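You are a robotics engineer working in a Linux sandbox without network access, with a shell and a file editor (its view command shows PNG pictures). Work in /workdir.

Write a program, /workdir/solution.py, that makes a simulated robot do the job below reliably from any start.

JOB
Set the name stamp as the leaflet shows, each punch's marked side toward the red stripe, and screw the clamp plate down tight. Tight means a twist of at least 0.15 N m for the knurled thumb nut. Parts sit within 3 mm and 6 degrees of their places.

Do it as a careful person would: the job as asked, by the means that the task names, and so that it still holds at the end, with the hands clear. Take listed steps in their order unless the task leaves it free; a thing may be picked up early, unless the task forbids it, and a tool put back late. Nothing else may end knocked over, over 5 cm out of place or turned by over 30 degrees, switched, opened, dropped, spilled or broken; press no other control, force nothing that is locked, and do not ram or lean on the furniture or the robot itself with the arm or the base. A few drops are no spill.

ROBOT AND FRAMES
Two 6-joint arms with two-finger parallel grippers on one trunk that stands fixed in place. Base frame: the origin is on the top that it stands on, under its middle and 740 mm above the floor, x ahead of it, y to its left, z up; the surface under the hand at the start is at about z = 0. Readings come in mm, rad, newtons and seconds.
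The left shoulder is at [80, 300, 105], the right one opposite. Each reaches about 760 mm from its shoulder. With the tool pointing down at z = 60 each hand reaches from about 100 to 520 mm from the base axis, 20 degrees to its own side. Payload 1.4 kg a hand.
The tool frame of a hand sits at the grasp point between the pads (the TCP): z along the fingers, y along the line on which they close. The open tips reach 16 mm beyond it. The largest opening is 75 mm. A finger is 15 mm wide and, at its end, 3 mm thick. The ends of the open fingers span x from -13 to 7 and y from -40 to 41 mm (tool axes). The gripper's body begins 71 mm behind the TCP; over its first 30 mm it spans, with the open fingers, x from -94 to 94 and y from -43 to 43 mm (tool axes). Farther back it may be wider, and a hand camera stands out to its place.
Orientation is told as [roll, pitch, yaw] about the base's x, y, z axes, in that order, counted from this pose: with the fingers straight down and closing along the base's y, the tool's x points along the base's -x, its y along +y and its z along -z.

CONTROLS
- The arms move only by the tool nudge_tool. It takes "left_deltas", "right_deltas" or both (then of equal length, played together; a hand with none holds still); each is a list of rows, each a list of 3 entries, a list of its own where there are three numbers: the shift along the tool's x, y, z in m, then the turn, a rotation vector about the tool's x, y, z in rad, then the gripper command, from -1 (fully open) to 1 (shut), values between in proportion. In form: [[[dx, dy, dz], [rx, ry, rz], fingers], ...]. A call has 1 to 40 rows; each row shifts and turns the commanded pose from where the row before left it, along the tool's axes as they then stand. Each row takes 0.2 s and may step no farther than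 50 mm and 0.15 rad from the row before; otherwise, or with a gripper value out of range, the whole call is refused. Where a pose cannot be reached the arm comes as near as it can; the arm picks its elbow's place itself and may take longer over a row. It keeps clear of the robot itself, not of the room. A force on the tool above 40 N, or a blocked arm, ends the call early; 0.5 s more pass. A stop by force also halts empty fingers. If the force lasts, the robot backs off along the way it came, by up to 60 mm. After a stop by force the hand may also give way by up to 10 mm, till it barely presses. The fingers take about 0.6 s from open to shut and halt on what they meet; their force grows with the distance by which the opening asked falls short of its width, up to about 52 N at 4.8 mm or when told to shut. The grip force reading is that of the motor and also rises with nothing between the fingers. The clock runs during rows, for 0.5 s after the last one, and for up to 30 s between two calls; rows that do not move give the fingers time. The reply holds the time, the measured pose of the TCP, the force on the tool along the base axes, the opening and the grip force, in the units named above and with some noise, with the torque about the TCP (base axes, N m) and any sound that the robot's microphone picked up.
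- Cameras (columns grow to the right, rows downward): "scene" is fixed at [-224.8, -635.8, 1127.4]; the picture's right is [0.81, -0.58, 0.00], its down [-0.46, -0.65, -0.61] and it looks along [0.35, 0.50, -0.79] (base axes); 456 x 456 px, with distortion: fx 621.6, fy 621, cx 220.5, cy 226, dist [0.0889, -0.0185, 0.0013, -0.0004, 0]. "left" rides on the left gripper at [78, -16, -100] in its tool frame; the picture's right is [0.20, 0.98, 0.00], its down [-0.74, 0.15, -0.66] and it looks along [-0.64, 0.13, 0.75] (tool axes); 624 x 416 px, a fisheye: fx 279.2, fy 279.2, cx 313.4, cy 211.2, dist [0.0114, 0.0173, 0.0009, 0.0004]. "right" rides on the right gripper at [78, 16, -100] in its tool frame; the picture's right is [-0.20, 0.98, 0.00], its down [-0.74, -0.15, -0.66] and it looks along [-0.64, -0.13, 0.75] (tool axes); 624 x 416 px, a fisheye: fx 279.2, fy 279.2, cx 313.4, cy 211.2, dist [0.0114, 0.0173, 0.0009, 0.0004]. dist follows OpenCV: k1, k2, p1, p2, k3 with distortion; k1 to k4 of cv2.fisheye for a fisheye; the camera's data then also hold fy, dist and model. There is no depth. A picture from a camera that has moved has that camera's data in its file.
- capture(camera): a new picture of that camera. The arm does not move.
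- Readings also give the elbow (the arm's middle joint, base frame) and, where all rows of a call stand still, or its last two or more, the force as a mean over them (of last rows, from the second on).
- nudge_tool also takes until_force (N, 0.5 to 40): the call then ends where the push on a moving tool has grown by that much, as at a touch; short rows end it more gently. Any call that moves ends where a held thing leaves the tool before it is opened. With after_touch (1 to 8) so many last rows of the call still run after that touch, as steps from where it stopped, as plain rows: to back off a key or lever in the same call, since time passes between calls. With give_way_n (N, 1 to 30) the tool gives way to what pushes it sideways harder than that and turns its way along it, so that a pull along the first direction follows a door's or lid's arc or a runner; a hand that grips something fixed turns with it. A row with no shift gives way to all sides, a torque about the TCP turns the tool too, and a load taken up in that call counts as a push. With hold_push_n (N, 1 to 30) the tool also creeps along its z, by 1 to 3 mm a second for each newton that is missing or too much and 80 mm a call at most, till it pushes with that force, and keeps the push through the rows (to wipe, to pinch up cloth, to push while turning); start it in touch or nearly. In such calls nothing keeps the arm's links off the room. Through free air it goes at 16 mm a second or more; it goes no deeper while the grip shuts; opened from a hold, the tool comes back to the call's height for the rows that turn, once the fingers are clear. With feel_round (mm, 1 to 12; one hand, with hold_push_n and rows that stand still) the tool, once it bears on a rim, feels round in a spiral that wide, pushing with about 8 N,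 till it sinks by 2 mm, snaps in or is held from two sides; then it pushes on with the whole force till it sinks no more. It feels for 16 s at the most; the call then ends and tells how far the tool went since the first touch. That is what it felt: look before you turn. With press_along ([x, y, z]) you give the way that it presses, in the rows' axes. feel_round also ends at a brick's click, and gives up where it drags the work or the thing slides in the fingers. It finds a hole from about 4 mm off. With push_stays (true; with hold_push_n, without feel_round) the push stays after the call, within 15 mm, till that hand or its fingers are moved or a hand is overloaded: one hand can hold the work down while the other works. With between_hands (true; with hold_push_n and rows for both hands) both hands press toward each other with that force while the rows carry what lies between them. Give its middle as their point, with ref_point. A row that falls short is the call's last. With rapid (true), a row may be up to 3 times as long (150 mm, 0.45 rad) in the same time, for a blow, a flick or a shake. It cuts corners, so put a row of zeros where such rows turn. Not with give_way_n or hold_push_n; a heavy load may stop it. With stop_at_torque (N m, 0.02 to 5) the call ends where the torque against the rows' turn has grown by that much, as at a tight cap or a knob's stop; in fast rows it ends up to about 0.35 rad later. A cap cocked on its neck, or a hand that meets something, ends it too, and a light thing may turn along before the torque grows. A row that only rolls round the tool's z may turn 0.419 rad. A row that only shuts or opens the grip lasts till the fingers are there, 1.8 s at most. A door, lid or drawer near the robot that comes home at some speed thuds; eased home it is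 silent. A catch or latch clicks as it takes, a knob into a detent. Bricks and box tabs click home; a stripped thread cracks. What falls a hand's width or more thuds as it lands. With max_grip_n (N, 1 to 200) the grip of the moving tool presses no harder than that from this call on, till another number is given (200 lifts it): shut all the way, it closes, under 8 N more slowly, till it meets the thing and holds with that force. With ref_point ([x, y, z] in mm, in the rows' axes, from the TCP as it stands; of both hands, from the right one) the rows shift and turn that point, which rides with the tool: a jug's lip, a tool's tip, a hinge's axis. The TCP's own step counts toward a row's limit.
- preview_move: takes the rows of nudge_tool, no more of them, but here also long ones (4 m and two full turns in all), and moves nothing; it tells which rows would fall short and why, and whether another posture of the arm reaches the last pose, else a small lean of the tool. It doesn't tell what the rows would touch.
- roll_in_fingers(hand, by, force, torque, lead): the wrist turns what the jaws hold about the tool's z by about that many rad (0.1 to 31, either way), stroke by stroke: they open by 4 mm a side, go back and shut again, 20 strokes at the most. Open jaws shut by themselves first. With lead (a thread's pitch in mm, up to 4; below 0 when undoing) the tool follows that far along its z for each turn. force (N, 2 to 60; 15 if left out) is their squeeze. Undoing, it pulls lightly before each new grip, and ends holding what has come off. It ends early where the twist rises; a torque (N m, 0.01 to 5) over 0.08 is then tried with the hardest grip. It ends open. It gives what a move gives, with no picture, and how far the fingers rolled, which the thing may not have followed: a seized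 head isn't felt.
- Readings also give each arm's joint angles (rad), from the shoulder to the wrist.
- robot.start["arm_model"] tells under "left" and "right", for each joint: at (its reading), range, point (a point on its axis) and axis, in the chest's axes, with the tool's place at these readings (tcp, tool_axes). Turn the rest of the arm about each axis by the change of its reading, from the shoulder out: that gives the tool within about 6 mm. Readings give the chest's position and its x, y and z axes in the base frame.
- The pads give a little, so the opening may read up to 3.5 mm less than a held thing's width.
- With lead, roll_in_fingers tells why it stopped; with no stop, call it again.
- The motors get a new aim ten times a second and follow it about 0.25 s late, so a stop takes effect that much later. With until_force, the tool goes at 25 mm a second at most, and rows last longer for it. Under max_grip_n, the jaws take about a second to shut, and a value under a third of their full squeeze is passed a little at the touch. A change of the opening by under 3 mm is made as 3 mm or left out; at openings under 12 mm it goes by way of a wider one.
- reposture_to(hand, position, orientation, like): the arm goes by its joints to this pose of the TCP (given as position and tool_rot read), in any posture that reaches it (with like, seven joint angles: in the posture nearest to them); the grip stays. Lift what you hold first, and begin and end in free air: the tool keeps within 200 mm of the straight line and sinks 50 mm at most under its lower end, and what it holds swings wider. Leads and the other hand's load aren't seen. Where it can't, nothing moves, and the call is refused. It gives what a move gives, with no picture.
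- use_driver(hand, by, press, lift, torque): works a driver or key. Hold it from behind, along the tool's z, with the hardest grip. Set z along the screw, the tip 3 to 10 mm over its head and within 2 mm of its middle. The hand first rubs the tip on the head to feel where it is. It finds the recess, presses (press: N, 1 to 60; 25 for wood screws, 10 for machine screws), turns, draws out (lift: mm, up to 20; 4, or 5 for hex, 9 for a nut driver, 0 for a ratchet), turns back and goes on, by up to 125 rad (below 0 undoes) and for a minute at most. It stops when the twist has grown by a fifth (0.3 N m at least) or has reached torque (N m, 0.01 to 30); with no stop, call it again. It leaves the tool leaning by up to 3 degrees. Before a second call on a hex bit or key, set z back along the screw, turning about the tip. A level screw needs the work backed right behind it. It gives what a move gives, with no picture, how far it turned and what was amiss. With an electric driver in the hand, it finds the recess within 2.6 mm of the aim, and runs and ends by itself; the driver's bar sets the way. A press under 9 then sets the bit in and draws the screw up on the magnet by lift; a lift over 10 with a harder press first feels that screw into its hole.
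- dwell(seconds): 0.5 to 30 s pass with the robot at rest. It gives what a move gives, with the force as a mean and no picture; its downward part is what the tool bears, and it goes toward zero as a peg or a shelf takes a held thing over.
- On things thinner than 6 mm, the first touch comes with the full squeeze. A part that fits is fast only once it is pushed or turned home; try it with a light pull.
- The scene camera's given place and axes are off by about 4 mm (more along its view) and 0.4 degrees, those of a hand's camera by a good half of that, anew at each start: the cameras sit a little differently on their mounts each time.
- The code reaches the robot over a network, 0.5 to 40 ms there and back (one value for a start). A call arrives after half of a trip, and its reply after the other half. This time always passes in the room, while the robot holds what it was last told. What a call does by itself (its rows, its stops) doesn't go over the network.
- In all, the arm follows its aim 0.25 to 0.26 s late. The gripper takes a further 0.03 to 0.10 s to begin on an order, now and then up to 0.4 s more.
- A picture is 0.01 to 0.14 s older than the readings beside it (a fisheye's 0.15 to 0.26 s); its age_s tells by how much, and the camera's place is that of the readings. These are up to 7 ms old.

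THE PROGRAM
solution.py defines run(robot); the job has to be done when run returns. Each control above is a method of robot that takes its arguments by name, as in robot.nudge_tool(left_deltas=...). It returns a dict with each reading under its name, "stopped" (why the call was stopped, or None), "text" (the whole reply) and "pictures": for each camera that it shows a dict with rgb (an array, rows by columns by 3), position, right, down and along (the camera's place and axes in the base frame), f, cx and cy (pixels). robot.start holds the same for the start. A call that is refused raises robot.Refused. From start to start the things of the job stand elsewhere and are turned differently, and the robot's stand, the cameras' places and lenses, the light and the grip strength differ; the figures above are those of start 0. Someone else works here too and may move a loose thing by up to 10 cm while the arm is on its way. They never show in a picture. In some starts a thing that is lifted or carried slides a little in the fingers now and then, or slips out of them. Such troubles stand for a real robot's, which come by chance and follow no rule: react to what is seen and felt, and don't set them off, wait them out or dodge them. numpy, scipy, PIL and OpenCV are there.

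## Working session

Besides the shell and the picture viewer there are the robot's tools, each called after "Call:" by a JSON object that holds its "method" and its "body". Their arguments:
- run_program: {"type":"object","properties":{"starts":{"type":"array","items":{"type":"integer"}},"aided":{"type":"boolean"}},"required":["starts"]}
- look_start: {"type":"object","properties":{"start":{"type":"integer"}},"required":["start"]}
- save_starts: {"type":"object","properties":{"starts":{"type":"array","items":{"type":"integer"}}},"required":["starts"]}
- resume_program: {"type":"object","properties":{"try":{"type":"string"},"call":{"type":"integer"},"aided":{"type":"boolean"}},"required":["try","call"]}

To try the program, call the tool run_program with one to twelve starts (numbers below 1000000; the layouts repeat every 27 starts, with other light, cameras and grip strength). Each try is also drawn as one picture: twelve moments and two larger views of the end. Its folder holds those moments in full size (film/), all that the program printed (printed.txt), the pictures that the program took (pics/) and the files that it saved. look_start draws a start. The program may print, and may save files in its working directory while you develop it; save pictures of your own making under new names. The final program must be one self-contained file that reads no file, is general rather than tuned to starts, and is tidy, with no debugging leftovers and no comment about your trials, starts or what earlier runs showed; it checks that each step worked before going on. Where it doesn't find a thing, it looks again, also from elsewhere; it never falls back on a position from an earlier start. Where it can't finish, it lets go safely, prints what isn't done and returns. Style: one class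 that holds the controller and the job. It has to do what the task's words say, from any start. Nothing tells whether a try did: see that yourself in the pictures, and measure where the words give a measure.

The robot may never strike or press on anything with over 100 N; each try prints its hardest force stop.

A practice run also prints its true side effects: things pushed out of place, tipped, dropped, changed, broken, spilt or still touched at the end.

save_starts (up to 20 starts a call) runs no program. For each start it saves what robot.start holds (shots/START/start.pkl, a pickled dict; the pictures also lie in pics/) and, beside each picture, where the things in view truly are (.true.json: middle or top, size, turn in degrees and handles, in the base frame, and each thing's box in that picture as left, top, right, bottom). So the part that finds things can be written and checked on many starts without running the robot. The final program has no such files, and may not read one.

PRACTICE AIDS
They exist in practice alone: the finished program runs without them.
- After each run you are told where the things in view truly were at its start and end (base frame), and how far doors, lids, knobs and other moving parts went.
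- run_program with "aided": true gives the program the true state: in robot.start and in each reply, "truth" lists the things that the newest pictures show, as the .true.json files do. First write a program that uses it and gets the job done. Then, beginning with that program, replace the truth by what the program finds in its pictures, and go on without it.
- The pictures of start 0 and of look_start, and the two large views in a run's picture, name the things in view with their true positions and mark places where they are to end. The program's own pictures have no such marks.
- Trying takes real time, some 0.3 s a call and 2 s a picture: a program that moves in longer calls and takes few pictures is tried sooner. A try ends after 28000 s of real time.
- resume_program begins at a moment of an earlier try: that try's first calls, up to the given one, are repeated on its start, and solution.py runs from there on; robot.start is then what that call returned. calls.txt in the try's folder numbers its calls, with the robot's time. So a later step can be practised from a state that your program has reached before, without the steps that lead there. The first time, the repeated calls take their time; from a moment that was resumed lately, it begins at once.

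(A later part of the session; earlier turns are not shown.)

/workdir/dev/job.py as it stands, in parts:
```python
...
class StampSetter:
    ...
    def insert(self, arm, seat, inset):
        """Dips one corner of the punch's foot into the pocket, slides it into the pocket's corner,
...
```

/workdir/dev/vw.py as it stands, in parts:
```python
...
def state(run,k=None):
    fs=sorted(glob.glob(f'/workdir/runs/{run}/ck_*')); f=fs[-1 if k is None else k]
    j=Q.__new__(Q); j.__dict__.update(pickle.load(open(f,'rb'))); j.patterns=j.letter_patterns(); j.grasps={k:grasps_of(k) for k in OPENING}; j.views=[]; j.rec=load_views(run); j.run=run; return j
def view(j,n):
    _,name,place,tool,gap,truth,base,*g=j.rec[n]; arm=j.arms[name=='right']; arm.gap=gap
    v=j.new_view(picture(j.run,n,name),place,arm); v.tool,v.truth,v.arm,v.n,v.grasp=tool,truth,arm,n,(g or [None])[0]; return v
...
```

```bash
cd /workdir && cat src/g_handle.py
```

```text
    # Planning grasps

    def effort(self, arm, tools):
        """How awkward tool poses are for an arm; infinite where it can't take them and rise."""
        tilt = np.arccos(np.clip(-tools[..., 2, 2], -1, 1))
        costs, level = np.full(tilt.shape, np.inf), (tilt < 0.97) & (abs(tools[..., 2, 1]) < 0.2)
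        both = np.stack([tools[level], pose(45 * Z) @ tools[level]])
        links = self.links_for(arm, both, margin=0.1)
        reached = ((links[..., 2] > 0.6) & (arm.side * links[..., 0] > -1.55)).all(0)
        if reached.any():
            level[level], both, links = reached, both[:, reached], links[:, reached]
            cramped = (np.maximum(0.4 - np.minimum(links - LOW, HIGH - links), 0) ** 2).sum(-1)
            room = self.room_from_body(arm, both, links).min(0)
            usable = room > -3 - 2 * self.troubles
            for barred, too_little in arm.barred:
                usable &= (abs(links[0] - barred).max(-1) > 0.4) | (room > too_little + 1.5)
            cost = 30 * cramped.max(0) + (np.maximum(24 - room, 0) / 8) ** 2
            costs[level] = np.where(usable, cost, np.inf) + 4 * tilt[level] ** 2
        return costs

    def room_from_body(self, arm, tools, links):
        """About how much nearer the hand may come to the arms' feet, the trunk and the upper arm."""
        balls = moved(inv(self.base) @ tools, BALLS[:, :3] * (1, arm.side, 1))
        feet = norm(np.where(Y > 0, abs(balls), balls) - (12, 300, -11), axis=-1) - 131
        trunk = norm(balls - np.clip(balls, (-17, 0, 0), (-17, 0, 79)), axis=-1) - 48
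        local = moved(inv(arm.foot @ chain(np.nan_to_num(links))[1]), balls)
        upper = norm(local - np.clip(local, 0, LINKS[2]), axis=-1) - 47
        return (np.min([feet, trunk, upper], 0) - BALLS[:, 3]).min(-1)

    def permitted(self, arm, tool):
        """Asks the robot whether an arm gets down to a pose without meeting its own body."""
        self.make_way(arm)
        tools = pose([45 * Z, 0 * Z]) @ tool
        links, parked = self.links_for(arm, tools, margin=0), self.parking(arm)
        top, goal = links - arm.model[6:12]
        aims = np.vstack([np.linspace(arm.aim, parked, 8)[1:], np.linspace(parked, top, 10)[1:], goal])
        try:
            answer = self.robot.preview_move(**self.rows(arm, aims))["text"]
        except self.robot.Refused:
            return True
        short = re.search(r"short by ([\d.]+) mm and ([\d.]+) rad; no clear posture", answer)
        if short and float(short[1]) + 100 * float(short[2]) > 3 + 4 * self.troubles:
            self.say("   barred", self.room_from_body(arm, tools, links), answer[:140])  # DBG
            arm.barred.append((links[1], self.room_from_body(arm, tools, links).min()))
            return False
        return True

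    def add_crowding(self, costs, relief, tools, outline):
        """Adds to the costs of tool poses for how near the hand comes to things."""
        usable = np.isfinite(costs)
        room = self.clearance(relief, pose(1.5 * Z) @ tools[usable], outline)
        costs[usable] += np.where(room > 1.5, np.maximum(8 - room, 0) ** 2 / 5, np.inf)

    def stopovers(self, thing, relief):
        """Poses in which a thing can be put down on the way."""
        if thing.kind == "plate":
            return pose([(PLATE_X, 0, REST_TOP)])
        free = (abs(relief[..., 0] - MAT_TOP) < 0.5).astype(np.uint8)
        cells = grid(range(-140, 141, 4), range(-340, 341, 4))
        room = cv2.distanceTransform(free, cv2.DIST_L2, 5)[tuple((cells + RELIEF_SPAN).astype(int).T)]
        worth = np.minimum(room, 45) - abs(cells[:, 1]) / 25 + self.random.random(len(cells))
        spots, worth = [], np.where(room > 24, worth, 0)
        while len(spots) < 12 and worth.max() > 0:
            spots.append([*cells[worth.argmax()], MAT_TOP])
            worth[norm(cells - spots[-1][:2], axis=1) < 60] = 0
        tilts = [(0, 0)]
        if thing.pose[2, 2] < 0.9:
            tilts += [(0, 90), (99, 0)] if thing.kind == "punch" else [(25, 0), (45, 0)]
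        turns = turned(Z, np.radians(np.arange(0, 360, 20)))[:, None] @ resting(thing.kind, tilts)
        return (pose(spots)[:, None, None] @ turns).reshape(-1, 4, 4)

    def plan(self, thing, finish):
        """The cheapest chain of grasps that ends in one which the finish, a cost for each arm and
        grasp, allows. Gives its first link: arm, grasp, and the pose to put the thing down in."""
        grasps, relief = self.grasps[thing.kind], self.relief(but=[thing])
        outlines = [self.outline(arm, OPENING[thing.kind]) for arm in self.arms]
        first = np.array([self.effort(arm, thing.pose @ grasps.poses) for arm in self.arms])
        for costs, outline in zip(first, outlines):
            self.add_crowding(costs, relief, thing.pose @ grasps.poses, outline)
        first += grasps.drawbacks + 3 * self.troubles * self.random.random(first.shape)
        direct = first + finish + (np.inf if thing.kind == "punch" and not thing.sided else 0)
        a, g = lowest(direct)
        link = SimpleNamespace(cost=direct[a, g], thing=thing, arm=self.arms[a],
                               grasp=grasps.poses[g], stopover=None)
        if link.cost < REGRASP or np.isinf(first).all():
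            self.say("  plan", thing.letter or thing.kind, thing.pose[:2, 3].round(), "%.1f direct" % link.cost, link.arm.name, grasps.leans[g], grasps.drawbacks[g])  # DBG
            return link
        keep = ~grasps.low | (first.min(0) < np.sort(first.min(0))[:40].max())
        poses, places, checked = grasps.poses[keep], self.stopovers(thing, relief), set()
        costs = np.array([[self.effort(arm, place @ poses) for place in places] for arm in self.arms])
        while True:
            cost, (a, g), route = best_route(first[:, keep], costs, finish[:, keep], grasps.drawbacks[keep])
            if cost >= link.cost:
                self.say("  plan", thing.letter or thing.kind, thing.pose[:2, 3].round(), "%.1f direct" % link.cost, link.arm.name, len(checked))  # DBG
                return link
            if checked.issuperset(route):
                self.say("  plan", thing.letter or thing.kind, thing.pose[:2, 3].round(), "%.1f" % cost, self.arms[a].name, grasps.leans[keep][g], grasps.drawbacks[keep][g], "->", places[route[0]][:2, 3].round(), places[route[0]][:3, 2], len(route), len(checked))  # DBG
                return SimpleNamespace(cost=cost, thing=thing, arm=self.arms[a], grasp=poses[g],
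                                       stopover=places[route[0]])
            for place in set(route) - checked:
                checked.add(place)
                for row, outline in zip(costs[:, place], outlines):
                    self.add_crowding(row, relief, places[place] @ poses, outline)

    # Picking up and putting down

    def hover(self, arm, tool):
        """Brings the hand above a tool pose and looks."""
        self.travel(arm, self.links_for(arm, self.above(arm, tool), margin=0))
        if arm.held:
            self.check_grip(arm)
        return self.look(arm)

    def miss(self, thing):
        self.forget(thing)
        self.lost.append(thing)
        self.plate_is_landmark &= thing is not self.plate

    def lose(self, thing, why):
        self.miss(thing)
        raise RuntimeError(f"the {thing.kind} {why}")

    def pick(self, arm, thing, grasp):
        """Looks at a thing from above, grips it, notes how it is held, and lifts it."""
        opening = arm.opening = WIDE if thing.askew else OPENING[thing.kind]
        place = self.measure(self.hover(arm, thing.pose @ grasp), thing)
        if place is None:
            self.lose(thing, "is no longer where it was seen")
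        thing.pose, goal = place, place @ grasp
        self.glide(arm, self.above(arm, goal), goal)
        self.settle(arm, goal, 1.0)
        self.say("   at grasp", twist(inv(goal) @ self.tool(arm)) * [1, 1, 1, 57, 57, 57])  # DBG
        if norm((self.tool(arm) - goal)[:3, 3]) > 7:
            raise RuntimeError(f"the hand does not get down to the {thing.kind}")
        self.grip(arm, 0)
        if not self.holds(arm, thing):
            self.grip(arm, opening)
            self.lose(thing, "was missed by the fingers")
        thing.grasp = inv(self.tool(arm)) @ thing.pose
        if thing.kind == "punch" and not thing.askew:
            # The pads turn a punch square to themselves.
            axis = thing.grasp[:3, abs(thing.grasp[1, :3]).argmax()]
            thing.grasp = about(10 * Z, pose(turn=np.cross(axis, Y) * np.sign(axis[1]))) @ thing.grasp
        if thing.kind == "plate":
            self.plate_is_landmark = False
        else:
            thing.grasp[1, 3] -= moved(thing.grasp, body(thing.kind))[:, 1].mean()
        thing.pose, arm.held = self.tool(arm) @ thing.grasp, thing
        self.say("   holds", arm.gap, twist(inv(goal) @ thing.pose @ inv(thing.grasp)) * [1, 1, 1, 57, 57, 57])  # DBG
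        self.rise(arm)

    def holds(self, arm, thing):
        return HOLD[thing.kind][0] < arm.gap < HOLD[thing.kind][1]

    def check_grip(self, arm):
        if not self.holds(arm, arm.held):
            raise RuntimeError(f"the {arm.held.kind} has left the fingers")

    def watch_plate(self, view, arm):
        """Notes how the plate lies in the fingers. Tells whether the picture showed that."""
        for spread, reaches in (((.5, 2, 2, .05, .005, .008), (9, 3, 2)),
                                ((1, 5, 8, .1, .03, .02), (25, 14, 7, 3, 2))):
            place, match = self.fit_plate([view], self.plate.pose, spread, reaches)
            self.say("   plate in hand", twist(inv(self.plate.pose) @ place) * [1, 1, 1, 57, 57, 57], "%.2f" % match, "at", twist(inv(self.holder @ pose(HOLDER_TOP * Z)) @ place) * [1, 1, 1, 57, 57, 57])  # DBG
            if match > 0.55:
                self.plate.pose, self.plate.grasp = place, inv(self.tool(arm)) @ place
                return True
        return False

    def release(self, arm, place, opening):
        """Lets go of a thing that now has the given pose, and lifts the hand off it."""
        arm.held.pose, arm.held = place, None
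        self.grip(arm, opening)
        self.rise(arm)

    def put(self, arm, place):
        thing = arm.held
        view = self.hover(arm, place @ inv(thing.grasp))
        if thing.kind == "plate":
            self.watch_plate(view, arm)
        else:
            self.has_slid(view, arm)
        goal = place @ inv(thing.grasp)
        self.glide(arm, self.above(arm, goal), pose(4 * Z) @ goal)
        self.glide(arm, pose(-1.5 * Z) @ goal, step=1.5, free=False)
        off = (self.tool(arm) @ thing.grasp - place)[:3, 3]
        self.say("   put", off)  # DBG
        self.release(arm, pose(off * (1, 1, 0)) @ place, WIDE if thing.askew else OPENING[thing.kind])
        if thing.askew or place[2, 2] < 0.99 or (thing.kind == "punch" and not thing.letter):
            self.forget(thing)
            self.search(place[:3, 3], 30)

    def put_aside(self, arm):
        """Puts what a hand holds down on the nearest good place."""
        thing, relief = arm.held, self.relief(but=[arm.held])
        places = self.stopovers(thing, relief)
        tools = places @ inv(thing.grasp)
        costs = self.effort(arm, tools)
        self.add_crowding(costs, relief, tools, self.outline(arm, OPENING[thing.kind]))
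        upward = thing.pose[2, :3] if thing.askew else Z
        costs += 40 * (1 - places[:, 2, :3] @ upward) + norm(tools - self.tool(arm), axis=(1, 2)) / 100
        self.put(arm, places[costs.argmin()])

    def rescue(self, thing):
        """Gets a thing out of a corner in which no square grasp reaches it."""
        if thing is self.plate:
            self.lose(thing, "can't be reached")
        points, relief = moved(thing.pose, body(thing.kind)), self.relief(but=[thing])
        middle = np.maximum(points.mean(0), (-np.inf, -np.inf, points[:, 2].max() - 8))
        yaws, leans, backs = grid(np.radians(range(0, 360, 10)), range(-55, 56, 5), (0, 3, 6, 9)).T
        tools = hand_poses(middle, yaws, leans, backs + 10)
        skews = np.arccos(np.minimum(abs(tools[:, :3, 1] @ thing.pose[:3, :3]).max(1), 1))
        for _ in range(8):
            costs = np.array([self.effort(arm, tools) + backs / 2 + 10 * skews for arm in self.arms])
            for row, arm in zip(costs, self.arms):
                self.add_crowding(row, relief, tools, self.outline(arm, WIDE))
            costs += 3 * self.troubles * self.random.random(costs.shape)
            a, g = lowest(costs)
            self.say("  rescue", thing.letter or thing.kind, middle, "%.1f" % costs[a, g], self.arms[a].name, yaws[g] * 57.3, leans[g], backs[g], skews[g] * 57.3)  # DBG
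            if np.isfinite(costs[a, g]) and self.permitted(self.arms[a], tools[g]):
                thing.askew = True
                self.pick(self.arms[a], thing, inv(thing.pose) @ tools[g])
                return self.put_aside(self.arms[a])
        self.lose(thing, "can't be reached")

    def loose(self, kind, letter=None):
        """The things that may serve: those with the letter, or else those not read yet."""
        things = [thing for thing in self.things if thing.kind == kind and not thing.seat]
        return ([thing for thing in things if thing.letter == letter]
                or [thing for thing in things if not thing.letter])

    def fetch(self, kind, letter, finish):
        """Gets a thing into a hand, in a grasp that the finish allows. Gives the arm."""
        for _ in range(24):
            if kind != "plate" and not self.loose(kind, letter):
                self.search()
            things = [self.plate] if kind == "plate" else self.loose(kind, letter)
            if not things:
                raise RuntimeError(f"no {kind} {letter or ''} was found")
            for thing in things:
                if thing.letter and not thing.sided:
                    self.find_marked_side(thing)
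            link = min((self.plan(thing, finish) for thing in things), key=lambda link: link.cost)
            if not np.isfinite(link.cost):
                self.rescue(link.thing)
                continue
            if not all(self.permitted(link.arm, place @ link.grasp)
                       for place in (link.thing.pose, link.stopover) if place is not None):
                continue
            self.pick(link.arm, link.thing, link.grasp)
            if link.stopover is None:
                return link.arm
            self.put(link.arm, link.stopover)
        raise RuntimeError(f"the {kind} could not be brought into a good grasp")

    def empty_hands(self):
        for arm in self.arms:
            if arm.held:
                self.grip(arm, 0)
                if self.holds(arm, arm.held):
                    self.put_aside(arm)
                else:
                    self.miss(arm.held)
                    arm.held = None

    def move_away(self, thing):
        link = self.plan(thing, np.zeros((2, len(self.grasps[thing.kind].poses))))
        if np.isfinite(link.cost):
            self.pick(link.arm, thing, link.grasp)
            self.put_aside(link.arm)
        else:
            self.rescue(thing)

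    def recover(self):
        """Empties the hands, looks for what has gone missing, and clears the holder and the plate."""
        for arm in self.arms:
            arm.barred = []
        self.empty_hands()
        while self.lost:
            thing = self.lost[-1]
            if thing is self.plate:
                self.find_plate()
            else:
                self.search(thing.pose[:3, 3], 125)
            self.lost = [other for other in self.lost if other is not thing]
        for thing in self.things:
            if not thing.seat and thing.pose[2, 3] > 12 and self.ground(middle_of(thing)) > MAT_TOP + 1:
                self.move_away(thing)
```

```bash
cd /workdir && cat src/h_job.py; cat dev/harness.py dev/sc1.py
```

```text
    # The job

    def survey(self):
        for arm in self.arms:
            self.park(arm)
        self.find_station()
        for arm in self.arms:
            self.calibrate(arm)
        self.look_over(np.zeros(2), 500)
        self.find_leaflet()
        self.note_strays(np.zeros(2), 500)
        self.surveyed = True

    def entry(self, seat, inset, height, tilt):
        """A punch over its pocket: its foot's leading corner lies so far inside the pocket's corner
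        and so high over the rim, and the punch is tilted about that corner by a share of TILT."""
        shift = pose((*np.broadcast_to(inset, 2), HOLDER_TOP - POCKET_FLOOR + height))
        return self.pocket(*seat) @ shift @ about(-np.r_[FOOT[:2], 0], pose(turn=tilt * TILT))

    def set_punch(self, seat):
        grasps, pocket, relief = self.grasps["punch"], self.pocket(*seat), self.relief()
        suited = (abs(grasps.poses[:, 1, 1]) > 0.9) & (abs(grasps.leans - 15) <= 15) & (grasps.drawbacks < 2)
        finish = np.full((2, len(suited)), np.inf)
        for costs, arm in zip(finish, self.arms):
            tools = np.array([pocket, self.entry(seat, 3, 2.5, 1)])[:, None] @ grasps.poses
            costs[suited] = self.effort(arm, tools[:, suited]).max(0) + grasps.drawbacks[suited]
            self.add_crowding(costs, relief, tools[0], self.outline(arm, 11))
        arm = self.fetch("punch", LINES[seat[0]][1][seat[1]], finish)
        punch = arm.held
        for inset in (3.2, 4.5, 2.5, 5.5):
            if self.insert(arm, seat, (min(inset, 3.2), inset)):
                punch.seat = seat
                return self.release(arm, pocket, 20)
        raise RuntimeError("the punch does not go into its pocket")

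    def insert(self, arm, seat, inset):
        """Dips one corner of the punch's foot into the pocket, slides it into the pocket's corner,
        rights the punch and lowers it. Tells whether it reached the floor."""
        punch = arm.held

        def at(inset, height, tilt):
            return self.entry(seat, inset, height, tilt) @ inv(punch.grasp)

        def state(tag):  # DBG
            now = inv(self.pocket(*seat)) @ self.tool(arm) @ punch.grasp  # DBG
            self.say("   " + tag, moved(now, [-np.r_[FOOT[:2], 0]])[0] + np.r_[FOOT[:2], -11], twist(now)[3:] * 57)  # DBG

        def off():
            return (inv(self.pocket(*seat)) @ self.tool(arm) @ punch.grasp)[:3, 3]

        if self.has_slid(self.hover(arm, at((-1, 1), 2.5, 1)), arm):
            raise RuntimeError("the punch has slid in the fingers")
        self.glide(arm, self.above(arm, at((-1, 1), 2.5, 1)), at(inset, 2.5, 1))
        self.settle(arm, at(inset, 2.5, 1), 0.8)
        state("over")  # DBG
        self.glide(arm, at(inset, -3.5, 1), step=1.5, free=False)
        state("dipped")  # DBG
        self.glide(arm, at(0, -3.5, 1), step=1, free=False, push=(-1.1, 1.1, -1))
        state("cornered")  # DBG
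        self.glide(arm, at(0, -3.5, 0), step=3.5, free=False, push=(-0.9, 0.9, -1.2))
        state("upright")  # DBG
        if norm(off()[:2]) < 5.5:
            self.glide(arm, at(0, -15, 0), step=2, free=False)
        state("down")  # DBG
        self.check_grip(arm)
        return off()[2] < 3.5

    def check_lines(self):
        """Looks whether each punch stands in its pocket and shows its letter."""
        self.views, doubtful = [], [thing for thing in self.things if thing.seat]
        for _ in range(3):
            self.inspect(np.array([punch.pose[:3, 3] + FACE_Z * Z for punch in doubtful]), need=0.3)
            doubtful = [punch for punch in doubtful if not any(
                place is not None and norm((place - punch.pose)[:3, 3]) < 4 for place in (
                    self.measure(view, punch) for view in self.close_views(punch.pose[:3, 3])))]
            if not doubtful:
                return
        self.lose(doubtful[0], "does not stand in its pocket")

    def lay_plate(self):
        self.check_lines()
        plate, goal, grasps = self.plate, self.holder @ pose(HOLDER_TOP * Z), self.grasps["plate"]
        unsuited = np.where((grasps.leans >= 15) & (grasps.drawbacks == 0), 0, np.inf)
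        finish = [self.effort(arm, goal @ grasps.poses) + unsuited for arm in self.arms]
        arm = self.fetch("plate", None, np.array(finish))

        def at(height, shift=(0, 0)):
            return pose((*shift, height)) @ goal @ inv(plate.grasp)

        def higher_end(place):
            return moved(inv(goal) @ place, [-STUD_Y * Y, STUD_Y * Y])[:, 2].max()

        def watch(view):
            if not self.watch_plate(view, arm):
                raise RuntimeError("the plate is not seen in the fingers")
            return higher_end(plate.pose)

        watch(self.look(arm))
        for _ in range(5):
            watch(self.hover(arm, at(0)))
            self.glide(arm, at(23))
            self.settle(arm, at(23), 0.6, lever=STUD_Y)
            self.glide(arm, at(15), step=1.5, free=False)
            circling = [at(15 - turn / 3, 2 * np.array([np.cos(turn), np.sin(turn)]))
                        for turn in np.linspace(0, 6 * np.pi, 30)]
            self.drive(arm, self.links_for(arm, np.array(circling), margin=0), free=False)
            if watch(self.look(arm)) < 13.5:
                self.glide(arm, at(1), step=2, free=False, push=(0, 0, -2))
                if watch(self.look(arm)) < 10:
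                    break
        else:
            raise RuntimeError("the plate does not go over the punches and studs")
        self.release(arm, goal, 75)
        place, match = self.fit_plate([self.look(arm)], goal, (0.5, 0.5, 4, 0.02, 0.03, 0.005))
        self.say("   laid", twist(inv(goal) @ place) * [1, 1, 1, 57, 57, 57], "%.2f" % match)  # DBG
        if match < 0.5 or higher_end(place) > 8:
            self.lose(plate, "does not lie on the holder")
        plate.seat, self.plate_is_landmark = "holder", True

    def stroke_of(self, arm, stud, grasp):
        """The stud's pose turned to where an arm's clockwise stroke begins, and the stroke's angle."""
        starts = stud @ turned(Z, -0.05 * np.arange(126))
        rolls = self.links_for(arm, starts @ pose(STUD_TOP * Z) @ grasp, margin=0.1)[:, 5]
        if np.isnan(rolls).all():
            return stud, 0.0
        first = np.nanargmin(rolls)
        return starts[first], 0.05 * (np.isnan(np.roll(rolls, -first)).argmax() - 1)

    def stroke_costs(self, stud, leans):
        """For each arm and each lean of the hand, how poorly it can turn a nut on the stud."""
        spans = np.array([[self.stroke_of(arm, stud, grasp)[1] for grasp in hand_poses(8 * Z, 0, leans, 10)]
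                          for arm in self.arms])
        return np.where(spans > 1, 5 * (4.2 - spans) + leans / 5, np.inf)

    def screw_nut(self, side):
        stud, grasps = self.holder @ pose((0, side * STUD_Y, 0)), self.grasps["nut"]
        costs = self.stroke_costs(stud, NUT_LEANS)
        if not any(thing.seat == side for thing in self.things):
            finish = np.full((2, len(grasps.leans)), np.inf)
            for lean, cost in zip(NUT_LEANS, costs.T):
                finish[:, (grasps.leans == lean) & (grasps.drawbacks == 0)] = cost[:, None]
            self.start_nut(self.fetch("nut", None, finish), stud, side)
        arm, lean = lowest(costs)
        nut = next(thing for thing in self.things if thing.seat == side)
        self.tighten(self.arms[arm], nut, stud, hand_poses(9 * Z, 0, NUT_LEANS[lean], 10))
        self.tight.append(side)

    def twirl(self, arm, grasp, start, heights, angles, step, **options):
        """Turns the tool clockwise about a stud, between two heights of the nut and two angles."""
        way = np.linspace(*np.c_[heights, angles], int(abs(angles[1] - angles[0]) / step) + 2)[1:]
        tools = start @ pose(np.outer(way[:, 0], Z), np.outer(-way[:, 1], Z)) @ grasp
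        self.drive(arm, self.links_for(arm, tools, margin=-0.1), free=False, **options)

    def start_nut(self, arm, stud, side):
        """Sets the held nut on a stud and turns it till a light pull shows that the thread holds."""
        nut = arm.held
        grasp = inv(nut.grasp)
        start, span = self.stroke_of(arm, stud, grasp)
        over = start @ pose((STUD_TOP + 2.5) * Z) @ grasp
        for _ in range(4):
            if self.has_slid(self.hover(arm, over), arm):
                raise RuntimeError("the nut has slid in the fingers")
            self.glide(arm, over)
            self.settle(arm, over, 0.6)
            self.say("   over stud", (inv(start) @ nut.pose)[:3, 3])  # DBG
            self.glide(arm, pose(-6.5 * Z) @ over, step=1.5, free=False)
            self.say("   on stud", (inv(start) @ nut.pose)[:3, 3])  # DBG
            self.twirl(arm, grasp, start, (STUD_TOP - 4, STUD_TOP - 5), (0, span), 0.135)
            self.say("   turned", (inv(start) @ nut.pose)[:3, 3])  # DBG
            turned_on = self.tool(arm)
            self.glide(arm, pose(7.5 * Z) @ turned_on, step=2, free=False)
            self.say("   pulled", (inv(start) @ nut.pose)[:3, 3], arm.gap)  # DBG
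            self.check_grip(arm)
            if (self.tool(arm) - turned_on)[2, 3] < 3:
                self.glide(arm, turned_on, step=3, free=False)
                nut.seat = side
                return self.release(arm, stud @ pose(THREAD_START * Z), OPENING["nut"])
        raise RuntimeError("the nut does not catch the thread")

    def tighten(self, arm, nut, stud, grasp):
        """Runs a nut down stroke by stroke, then makes sure of the twist that it bears."""
        start, span = self.stroke_of(arm, stud, grasp)
        bottom, snug = HOLDER_TOP + PLATE_THICK, False

        def angle():
            return (1 - heading(inv(start) @ self.tool(arm) @ inv(grasp))) % (2 * np.pi) - 1

        arm.opening = OPENING["nut"]
        around = start @ pose(nut.pose[2, 3] * Z) @ grasp
        self.hover(arm, around)
        self.glide(arm, around)
        for _ in range(int(70 / span)):
            height, first = nut.pose[2, 3], 0.2 * span * snug
            self.twirl(arm, grasp, start, (height, height), (angle(), first), 0.4, rapid=True)
            self.settle(arm, start @ pose(height * Z, -first * Z) @ grasp, 1.2, lever=0)
            self.say("   regrip", "%.1f" % height, (inv(start) @ self.tool(arm) @ inv(grasp))[:3, 3])  # DBG
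            self.grip(arm, 0)
            if abs(arm.gap - 2 * NUT_RADIUS) > 3.5:
                self.grip(arm, OPENING["nut"])
                self.lose(nut, "is not on its stud")
            try:
                if snug and self.bears_twist(arm, grasp, start, height, first):
                    return
                snug = False
                self.twirl(arm, grasp, start, (height, height - span * THREAD / (2 * np.pi)),
                           (angle(), span), 0.3, rapid=True, stop_at_torque=0.25)
            except RuntimeError as trouble:
                self.say("   ", trouble)  # DBG
                snug = True
            finally:
                self.say("   stroke", "%.2f" % angle(), (inv(start) @ self.tool(arm) @ inv(grasp))[:3, 3], arm.reply[arm.name + "_wrist_torque"], arm.gap)  # DBG
                nut.pose[2, 3] = max(height - (angle() - first) * THREAD / (2 * np.pi), bottom)
                self.grip(arm, OPENING["nut"])
            if arm.astray:
                self.resync(arm)
        raise RuntimeError("the nut does not get tight")

    def bears_twist(self, arm, grasp, start, height, first):
        """Turns on slowly. Tells whether the nut resists with more than the twist that is asked
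        for and the wrist's friction together."""
        for angle in first + np.arange(0, 0.6, 0.1):
            self.twirl(arm, grasp, start, (height, height), (angle, angle + 0.1), 0.03)
            self.say("   twist", "%.1f" % angle, arm.reply[arm.name + "_wrist_torque"])  # DBG
            if arm.reply[arm.name + "_wrist_torque"][2] > TIGHT + WRIST_FRICTION:
                return True
        return False

    def open_steps(self):
        """What is left to do, in its order: the words for each step, and its function."""
        taken = [thing.seat for thing in self.things]
        steps = [] if self.surveyed else [("the survey of the table", self.survey)]
        steps += [(f"punch {index + 1} of line {row + 1}", partial(self.set_punch, (row, index)))
                  for row, index in SEATS if (row, index) not in taken]
        steps += [] if self.plate.seat else [("the clamp plate", self.lay_plate)]
        return steps + [(f"the {arm.name} nut", partial(self.screw_nut, arm.side))
                        for arm in self.arms if arm.side not in self.tight]

    def attempt(self, task, *actions):
        """Does a step of the job. Tells whether it went without trouble."""
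        try:
            for action in actions:
                action()
        except (RuntimeError, self.robot.Refused) as trouble:
            print(f"Trouble with {task}: {trouble}.")
            self.say("TROUBLE", task, trouble)  # DBG
            return False
        return True

    def clear_hands(self):
        for arm in sorted(self.arms, key=lambda arm: arm.parked):
            self.park(arm)

    def work(self):
        for arm in self.arms:
            self.mount_camera(arm)
        for _ in range(70):
            if not self.open_steps() or self.troubles > 7:
                break
            task, step = self.open_steps()[0]
            self.troubles = 0 if self.attempt(task, self.recover, step) else self.troubles + 1
        for _ in range(4):
            if self.attempt("clearing the hands", self.empty_hands, self.clear_hands):
                break
        if self.open_steps():
            print("Not done: " + ", ".join(task for task, _ in self.open_steps()) + ".")


def run(robot):
    StampSetter(robot).work()


# ---- development harness ----
import os, pickle, time, traceback, json, resource
np.set_printoptions(precision=2, suppress=True, linewidth=250)


class Proxy:
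    def __init__(s, robot, n=0):
        s.r, s.n, s.start, s.Refused, s.clock, s.truth = robot, n, robot.start, robot.Refused, 0, None

    def __getattr__(s, name):
        f = getattr(s.r, name)

        def call(**k):
            s.n += 1
            if s.clock > LIMIT:
                raise KeyError("time limit of the harness")
            r = f(**k)
            s.clock = r.get("clock", s.clock)
            if r.get("truth"):
                s.truth = r["truth"]
            for line in r["text"].split("\n"):
                if "sound" in line or "heard" in line or "out of reach" in line or "stopped" in line:
                    print("%d %.0f   !! %s" % (s.n, s.clock, line[:200]), file=open("log.txt", "a"))
            return r
        return call


class Dev(StampSetter):
    count = -1

    def say(s, *a):
        print(getattr(s.robot, "n", 0), "%.0f" % getattr(s.robot, "clock", 0), *a, file=open("log.txt", "a"))

    def look(s, arm):
        v = super().look(arm)
        if not v.sure or norm(v.fit.six[:3]) > 5 or v.fit.share < .7:
            s.say("   view", arm.name, "sure" if v.sure else "UNSURE", "%.2f" % v.fit.share, v.fit.good.sum(), v.fit.six * [1, 1, 1, 57, 57, 57])
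        pickle.dump((s.robot.n, arm.name, v.pose, s.tool(arm), arm.gap, s.robot.truth, s.base, arm.held and arm.held.grasp), open("views.pkl", "ab"))
        return v

    def attempt(s, task, *a):
        s.count += 1
        state = {k: v for k, v in s.__dict__.items() if k not in ("robot", "views", "patterns", "grasps", "mount_camera")}
        state["arms"] = [SimpleNamespace(**{**arm.__dict__, "window": SimpleNamespace(lens={k: v for k, v in arm.window.lens.items() if k != "rgb"}, margin=arm.window.margin)}) for arm in s.arms]
        pickle.dump(state, open("ck_%02d_%d.pkl" % (s.count, s.robot.n), "wb"))
        s.say("==", task, "real %.0f cpu %.0f MB %d" % (time.time() - T0, time.process_time(), resource.getrusage(0).ru_maxrss // 1024))
        return super().attempt(task, *a)


T0 = time.time()


def run(robot):
    try:
        if RESUME:
            s = Scenario.__new__(Scenario)
            s.__dict__.update(pickle.load(open(RESUME, "rb")))
            s.robot, s.views = Proxy(robot, int(RESUME[:-4].split("_")[-1])), []
            s.patterns, s.grasps = s.letter_patterns(), {kind: grasps_of(kind) for kind in OPENING}
            s.count -= 1
            s.mount_camera = lambda arm: None
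        else:
            s = Scenario(Proxy(robot))
        s.work()
        s.say("END real %.0f cpu %.0f" % (time.time() - T0, time.process_time()))
    except Exception:
        print(traceback.format_exc(), file=open("log.txt", "a"))
        raise


Scenario, LIMIT, RESUME = Dev, 2700, None


class Sabotage(Dev):
    """odd seeds: drops punches over holder and plate; even seeds: drops the plate"""
    done = ()

    def drop(s, arm, xy):
        tool = s.tool(arm)
        goal = pose(np.r_[xy - arm.held.pose[:2, 3], 0]) @ tool
        s.hover(arm, goal)
        s.say("SABOTAGE", arm.held.kind, arm.held.letter, arm.held.pose[:3, 3])
        s.grip(arm, 75 if arm.held.kind == "plate" else 40)
        raise RuntimeError("sabotage")

    @property
    def rng(s):
        return np.random.default_rng(int(abs(s.robot.start["left_position"][0]) * 10) + s.count)

    @property
    def plates(s):
        return int(os.getcwd().split("start")[-1].split("/")[0]) % 2 == 0 if "start" in os.getcwd() else int(abs(s.robot.start["left_position"][0]) * 10) % 2 == 0

    def insert(s, arm, seat, inset):
        if seat[1] >= 2 and seat not in s.done:
            s.done += (seat,)
            r = s.rng
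            s.drop(arm, np.array([r.choice([30, -85]) + r.uniform(-22, 22), -arm.side * r.uniform(-100, 20)]))
        return super().insert(arm, seat, inset)

    def check_lines(s):
        pass

    def fetch(s, kind, letter, finish):
        arm = super().fetch(kind, letter, finish)
        if kind == "plate" and len(s.done) < 4:
            s.done += (0,)
            r = s.rng
            s.drop(arm, np.array([r.uniform(-120, 10), r.uniform(-50, 50)]))
        if kind == "nut" and len(s.done) < 6:
            s.done += (0,)
            r = s.rng
            s.drop(arm, np.array([r.uniform(15, 45), arm.side * r.uniform(0, 110)]))
        return arm

    def open_steps(s):
        steps = super().open_steps()
        if s.plates:
            return [t for t in steps if not t[0].startswith("punch") and "right" not in t[0]]
        return [t for t in steps if "survey" in t[0] or "line 1" in t[0]]


Scenario, LIMIT = Sabotage, 1100
```

```bash
cd /workdir && ls runs/ | tail -20; sed -n 1,45p runs/021_start5/log.txt | cut -c1-220; cat dev/vw.py
```

```text
019_start5
019_start6
020_start14
020_start17
020_start29
020_start30
020_start31
020_start35
020_start36
020_start37
020_start38
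020_start42
020_start45
020_start52
021_start0
021_start1
021_start12
021_start16
021_start23
021_start5
0 0 == the survey of the table real 1 cpu 2 MB 119
7 12    view left sure 0.92 592 [-10.13   5.13  24.59   1.54  -2.44  -2.84]
9 16    view left sure 0.79 369 [ 4.91 -3.1  -3.21  0.35  0.32 -0.51]
11 22    view left sure 0.98 422 [-5.87  1.53 -4.39  0.77  0.35 -0.11]
14 33    view right sure 0.91 610 [ 3.36 -0.13  5.61  2.82  0.67  1.38]
16 36    view right sure 0.93 441 [-5.28  1.58 -6.26  0.25 -0.4   0.21]
24 50    view right sure 0.96 218 [ 2.57 -4.31 -0.66  0.1  -0.29  0.07]
35 76    view left sure 1.00 157 [ 1.38 -4.84 -0.89  0.36 -0.62  0.03]
40 84   !! left hand out of reach, approached as far as the arm can: row 8 (row 8: the arm would meet the robot's body; short by 7.0 mm and 0.0 rad)
60 141 leaflet [197.3  78. ] -0.9948376736367679
60 141 strays punch []
60 141 strays nut [([120.0, -89.0], 148), ([133.0, 37.0], 152)]
60 141   examine nut [119.5  -89.28  19.9 ] 3 match 0.75 rival 0.00 free 0.75 [119.99 -89.     9.2 ] [0. 0. 1.] [120.17 -88.57   9.19] [-0.02 -0.05  1.  ]
60 141   examine nut [133.42  36.63  19.9 ] 3 match 0.78 rival 0.00 free 0.78 [134.07  37.11   9.2 ] [0. 0. 1.] [134.21  37.29   9.1 ] [-0.02 -0.03  1.  ]
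60 141   mark S [ -89.21 -228.6 ] 1 0.031482182 0.64
60 141   mark S [124.94  -7.86] -1 0.26456285 0.58
60 141 things R(-108,309) A(55,200) D(-72,-353) K(-19,-276) S(-89,-229) A(-151,-146) S(133,-133) R(87,7) E(-19,-180) L(-19,-228) V(-157,-10) H(74,-256) S(125,-8) B(159,-207) A(28,284) I(152,227) nut(120,-89) nut(134,37)
60 141 == punch 1 of line 1 real 162 cpu 37 MB 329
60 141   plan D [ -72. -353.] 4.3 direct right 20.0 0.0
64 156    measure punch D [ 0.28 -0.76  0.    0.    0.   -0.64] 0.95
66 160    at grasp [0.64 0.17 0.93 0.15 0.36 0.21]
67 162    holds 16.7 [0.54 0.17 1.08 0.15 0.36 0.21]
68 163   !! stopped in row 4 (right hand): the force on the tool passed its limit at 40 N (the readings are from after the stop); the commanded pose is now the measured one
68 163 TROUBLE punch 1 of line 1 stopped in row 4 (right hand): the force on the tool passed its limit at 40 N (the readings are from after the stop); the commanded pose is now the measured one
68 163 == punch 1 of line 1 real 179 cpu 39 MB 378
75 177    put [-0.72  1.35  1.42]
77 180   plan D [ -97. -283.] 4.5 direct right 15.0 0.0
80 182    measure punch D [ 0.17 -0.68  0.    0.    0.   -1.82] 0.98
82 187    at grasp [ 0.79 -0.26  0.64 -0.18  0.07  0.4 ]
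83 188    holds 11.2 [ 0.71  0.14  0.37 -0.28  0.01  0.45]
92 201    over [4.32 1.68 1.22] [  9.49 -12.06  -0.13]
93 202    dipped [ 4.06  3.68 -0.58] [ 10.22 -12.09  -0.3 ]
94 204    cornered [ 0.39 -0.55 -4.16] [  9.77 -11.92  -0.09]
95 207    upright [ 0.11 -0.24 -5.52] [-0.29 -0.27  0.07]
96 209    down [  0.93   0.27 -11.73] [-0.15  0.07 -0.13]
98 212 == punch 2 of line 1 real 232 cpu 42 MB 378
101 222   mark I [151.79 226.81] -1 0.75794846 0.50
101 222   plan I [152. 227.] 17.4 left 15.0 0.0 -> [ -96. -172.] [0. 0. 1.] 1 1
105 228    measure punch I [ 0.02 -0.02  0.    0.    0.   -0.13] 0.98
111 236    at grasp [-0.22 -1.63  1.1  -0.04 -0.05 -0.07]
112 237    holds 11.2 [-0.28 -1.03  1.11 -0.02 -0.06  0.04]
117 250    put [1.3  4.66 0.53]
119 253   plan I [ -95. -167.] 4.5 direct right 20.0 0.0
123 262    measure punch I [-0.21 -0.25  0.    0.    0.   -1.55] 0.98
125 266    at grasp [ 0.26 -0.22 -0.4  -0.01  0.14 -0.05]
import sys,pickle,glob,json,time; sys.path[:0]=['/workdir/dev','/workdir']
from job import *
import cam
from PIL import Image
np.set_printoptions(precision=2,suppress=True,linewidth=220)
class Q(StampSetter):
    def say(s,*a): print(*a)
def load_views(run):
    out={}; f=open(f'/workdir/runs/{run}/views.pkl','rb')
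    while True:
        try: r=pickle.load(f); out[r[0]]=r
        except EOFError: return out
def picture(run,n,name):
    caps=[int(l.split()[0]) for l in open(f'/workdir/runs/{run}/calls.txt') if 'capture' in l]
    fs=sorted((f for f in glob.glob(f'/workdir/runs/{run}/pics/*.png') if not f.split('/')[-1].startswith('000')),key=lambda f:int(f.split('/')[-1].split('_')[0]))
    f=fs[caps.index(n)-len(caps)][:-4]; assert f.endswith(name),(f,len(fs),len(caps)); p=json.load(open(f+'.json')); p['rgb']=np.array(Image.open(f+'.png').convert('RGB')); return p
def state(run,k=None):
    fs=sorted(glob.glob(f'/workdir/runs/{run}/ck_*')); f=fs[-1 if k is None else k]
    j=Q.__new__(Q); j.__dict__.update(pickle.load(open(f,'rb'))); j.patterns=j.letter_patterns(); j.grasps={k:grasps_of(k) for k in OPENING}; j.views=[]; j.rec=load_views(run); j.run=run; return j
def view(j,n):
    _,name,place,tool,gap,truth,base,*g=j.rec[n]; arm=j.arms[name=='right']; arm.gap=gap
    v=j.new_view(picture(j.run,n,name),place,arm); v.tool,v.truth,v.arm,v.n,v.grasp=tool,truth,arm,n,(g or [None])[0]; return v
def crop(v,at,r=45,s=3,pts=(),img=None,text=None):
    u=project(v,np.array([at],float))[0].round().astype(int) if len(at)==3 else np.array(at); u=np.clip(u,0,(623,415))
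    im=(255*(v.lens['rgb']/255.)**.7).astype(np.uint8) if img is None else img
    if im.ndim==2: im=np.dstack([np.clip(im,0,255).astype(np.uint8)]*3)
    im=np.pad(im,((r,r),(r,r),(0,0)))[u[1]:u[1]+2*r,u[0]:u[0]+2*r]; im=cv2.resize(im,None,fx=s,fy=s,interpolation=cv2.INTER_CUBIC)
    for P,c in zip(pts,((255,0,0),(0,255,255),(255,255,0))):
        for q in (project(v,P)-u+r+.5)*s: cv2.circle(im,tuple(np.clip(q,-999,9999).astype(int)),0 if s<4 else 1,c,-1)
    cv2.putText(im,text or str(v.n),(3,14),0,.5,(255,255,0),1); return im
def whole(v,pts=(),s=1):
    im=cv2.resize((255*(v.lens['rgb']/255.)**.7).astype(np.uint8),None,fx=s,fy=s,interpolation=cv2.INTER_AREA)
    for P,c in zip(pts,((255,0,0),(0,255,255),(255,255,0))):
        for q in project(v,P)*s: cv2.circle(im,tuple(np.clip(q,-999,9999).astype(int)),0,c,-1)
    cv2.putText(im,str(v.n),(3,14),0,.5,(255,255,0),1); return im
if __name__=='__main__':
    j=state(sys.argv[1]); ns=[n for n in j.rec if any((int(a.split('-')[0])<=n<=int(a.split('-')[-1])) for a in sys.argv[4:])]
    if sys.argv[2]=='tip': cam.save('a',cam.grid([crop(v,moved(v.tool,[10*Z])[0],70,2) for v in (view(j,n) for n in ns)],int(sys.argv[3])))
    else: cam.save('a',cam.grid([whole(view(j,n),s=float(sys.argv[2])) for n in ns],int(sys.argv[3])))
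```

```bash
cd /workdir && sed -n 60,80p runs/021_start5/calls.txt | cut -c1-200; ls runs/021_start5 runs/021_start5/film; python3 dev/vw.py 021_start5 1 2 64-74; python3 - <<'E'
import sys; sys.path.insert(0,'dev')
from vw import *
j=state('021_start5',1)
print([n for n in j.rec if 60<n<90])
v=view(j,64)
for t in v.truth or []: print(t)
print(inv(j.base))
E
```

```text
60 140.8 s capture
61 154.1 s nudge_tool
62 154.1 s preview_move
63 156.4 s nudge_tool
64 156.5 s capture
65 159.6 s nudge_tool
66 160.5 s nudge_tool
67 161.7 s nudge_tool
68 162.9 s nudge_tool
69 163.9 s nudge_tool
70 166.2 s nudge_tool
71 167.0 s reposture_to
72 172.2 s nudge_tool
73 172.2 s capture
74 175.6 s nudge_tool
75 177.1 s nudge_tool
76 178.3 s nudge_tool
77 180.4 s nudge_tool
78 180.9 s preview_move
79 182.4 s nudge_tool
80 182.4 s capture
runs/021_start5:
calls.txt
ck_00_0.pkl
ck_01_60.pkl
ck_02_68.pkl
ck_03_98.pkl
ck_04_137.pkl
ck_05_152.pkl
ck_06_197.pkl
ck_07_213.pkl
ck_08_277.pkl
ck_09_291.pkl
ck_10_363.pkl
ck_11_381.pkl
ck_12_400.pkl
ck_13_424.pkl
ck_14_477.pkl
ck_15_508.pkl
film
film.png
log.txt
pics
printed.txt
solution.py
views.pkl

runs/021_start5/film:
00_0s.png
01_36s.png
02_79s.png
03_120s.png
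04_182s.png
05_259s.png
06_360s.png
07_499s.png
08_687s.png
09_810s.png
10_948s.png
11_1104s.png
[64, 73, 80, 86]
{'name': 'letter punch', 'centre': [273.0, -303.0, 25.0], 'size': [15.0, 18.0, 31.0], 'yaw': 136.0, 'tilt': 0, 'foot_top_z': [9.0, 40.0]}
{'name': 'letter punch', 'centre': [497.0, 277.0, 25.0], 'size': [15.0, 18.0, 31.0], 'yaw': -146.0, 'tilt': 0, 'foot_top_z': [9.0, 40.0]}
{'name': 'letter punch', 'centre': [188.0, 40.0, 25.0], 'size': [15.0, 18.0, 31.0], 'yaw': 15.0, 'tilt': 0, 'foot_top_z': [9.0, 40.0]}
{'name': 'letter punch', 'centre': [432.0, 57.0, 25.0], 'size': [15.0, 18.0, 31.0], 'yaw': -131.0, 'tilt': 0, 'foot_top_z': [9.0, 40.0]}
{'name': 'letter punch', 'centre': [194.0, -96.0, 25.0], 'size': [15.0, 18.0, 31.0], 'yaw': 67.0, 'tilt': 0, 'foot_top_z': [9.0, 40.0]}
{'name': 'letter punch', 'centre': [470.0, 42.0, 25.0], 'size': [15.0, 18.0, 31.0], 'yaw': -44.0, 'tilt': 0, 'foot_top_z': [9.0, 40.0]}
{'name': 'letter punch', 'centre': [419.0, -206.0, 25.0], 'size': [15.0, 18.0, 31.0], 'yaw': -115.0, 'tilt': 0, 'foot_top_z': [9.0, 40.0]}
{'name': 'letter punch', 'centre': [373.0, 334.0, 25.0], 'size': [15.0, 18.0, 31.0], 'yaw': 35.0, 'tilt': 0, 'foot_top_z': [9.0, 40.0]}
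{'name': 'letter punch', 'centre': [504.0, -157.0, 25.0], 'size': [15.0, 18.0, 31.0], 'yaw': -28.0, 'tilt': 0, 'foot_top_z': [9.0, 40.0]}
{'name': 'letter punch', 'centre': [237.0, 359.0, 25.0], 'size': [15.0, 18.0, 31.0], 'yaw': -112.0, 'tilt': 0, 'foot_top_z': [9.0, 40.0]}
{'name': 'letter punch', 'centre': [400.0, 250.0, 25.0], 'size': [15.0, 18.0, 31.0], 'yaw': -129.0, 'tilt': 0, 'foot_top_z': [9.0, 40.0]}
{'name': 'letter punch', 'centre': [255.0, -179.0, 25.0], 'size': [15.0, 18.0, 31.0], 'yaw': -39.0, 'tilt': 0, 'foot_top_z': [9.0, 40.0]}
{'name': 'letter punch', 'centre': [478.0, -83.0, 25.0], 'size': [15.0, 18.0, 31.0], 'yaw': -27.0, 'tilt': 0, 'foot_top_z': [9.0, 40.0]}
{'name': 'clamp plate', 'centre': [260.0, 50.0, 22.0], 'size': [254.0, 56.0, 6.0], 'yaw': -90.0, 'tilt': 0, 'foot_top_z': [19.0, 25.0]}
{'name': 'knurled thumb nut', 'centre': [479.0, 87.0, 14.0], 'size': [26.0, 26.0, 10.0], 'yaw': -168.0, 'tilt': 0, 'foot_top_z': [9.0, 20.0]}
{'name': 'knurled thumb nut', 'centre': [465.0, -39.0, 14.0], 'size': [26.0, 26.0, 10.0], 'yaw': -2.0, 'tilt': 0, 'foot_top_z': [9.0, 20.0]}
[[  1.    -0.02   0.   344.  ]
 [  0.02   1.     0.    56.  ]
 [  0.     0.     1.     0.  ]
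 [  0.     0.     0.     1.  ]]
```

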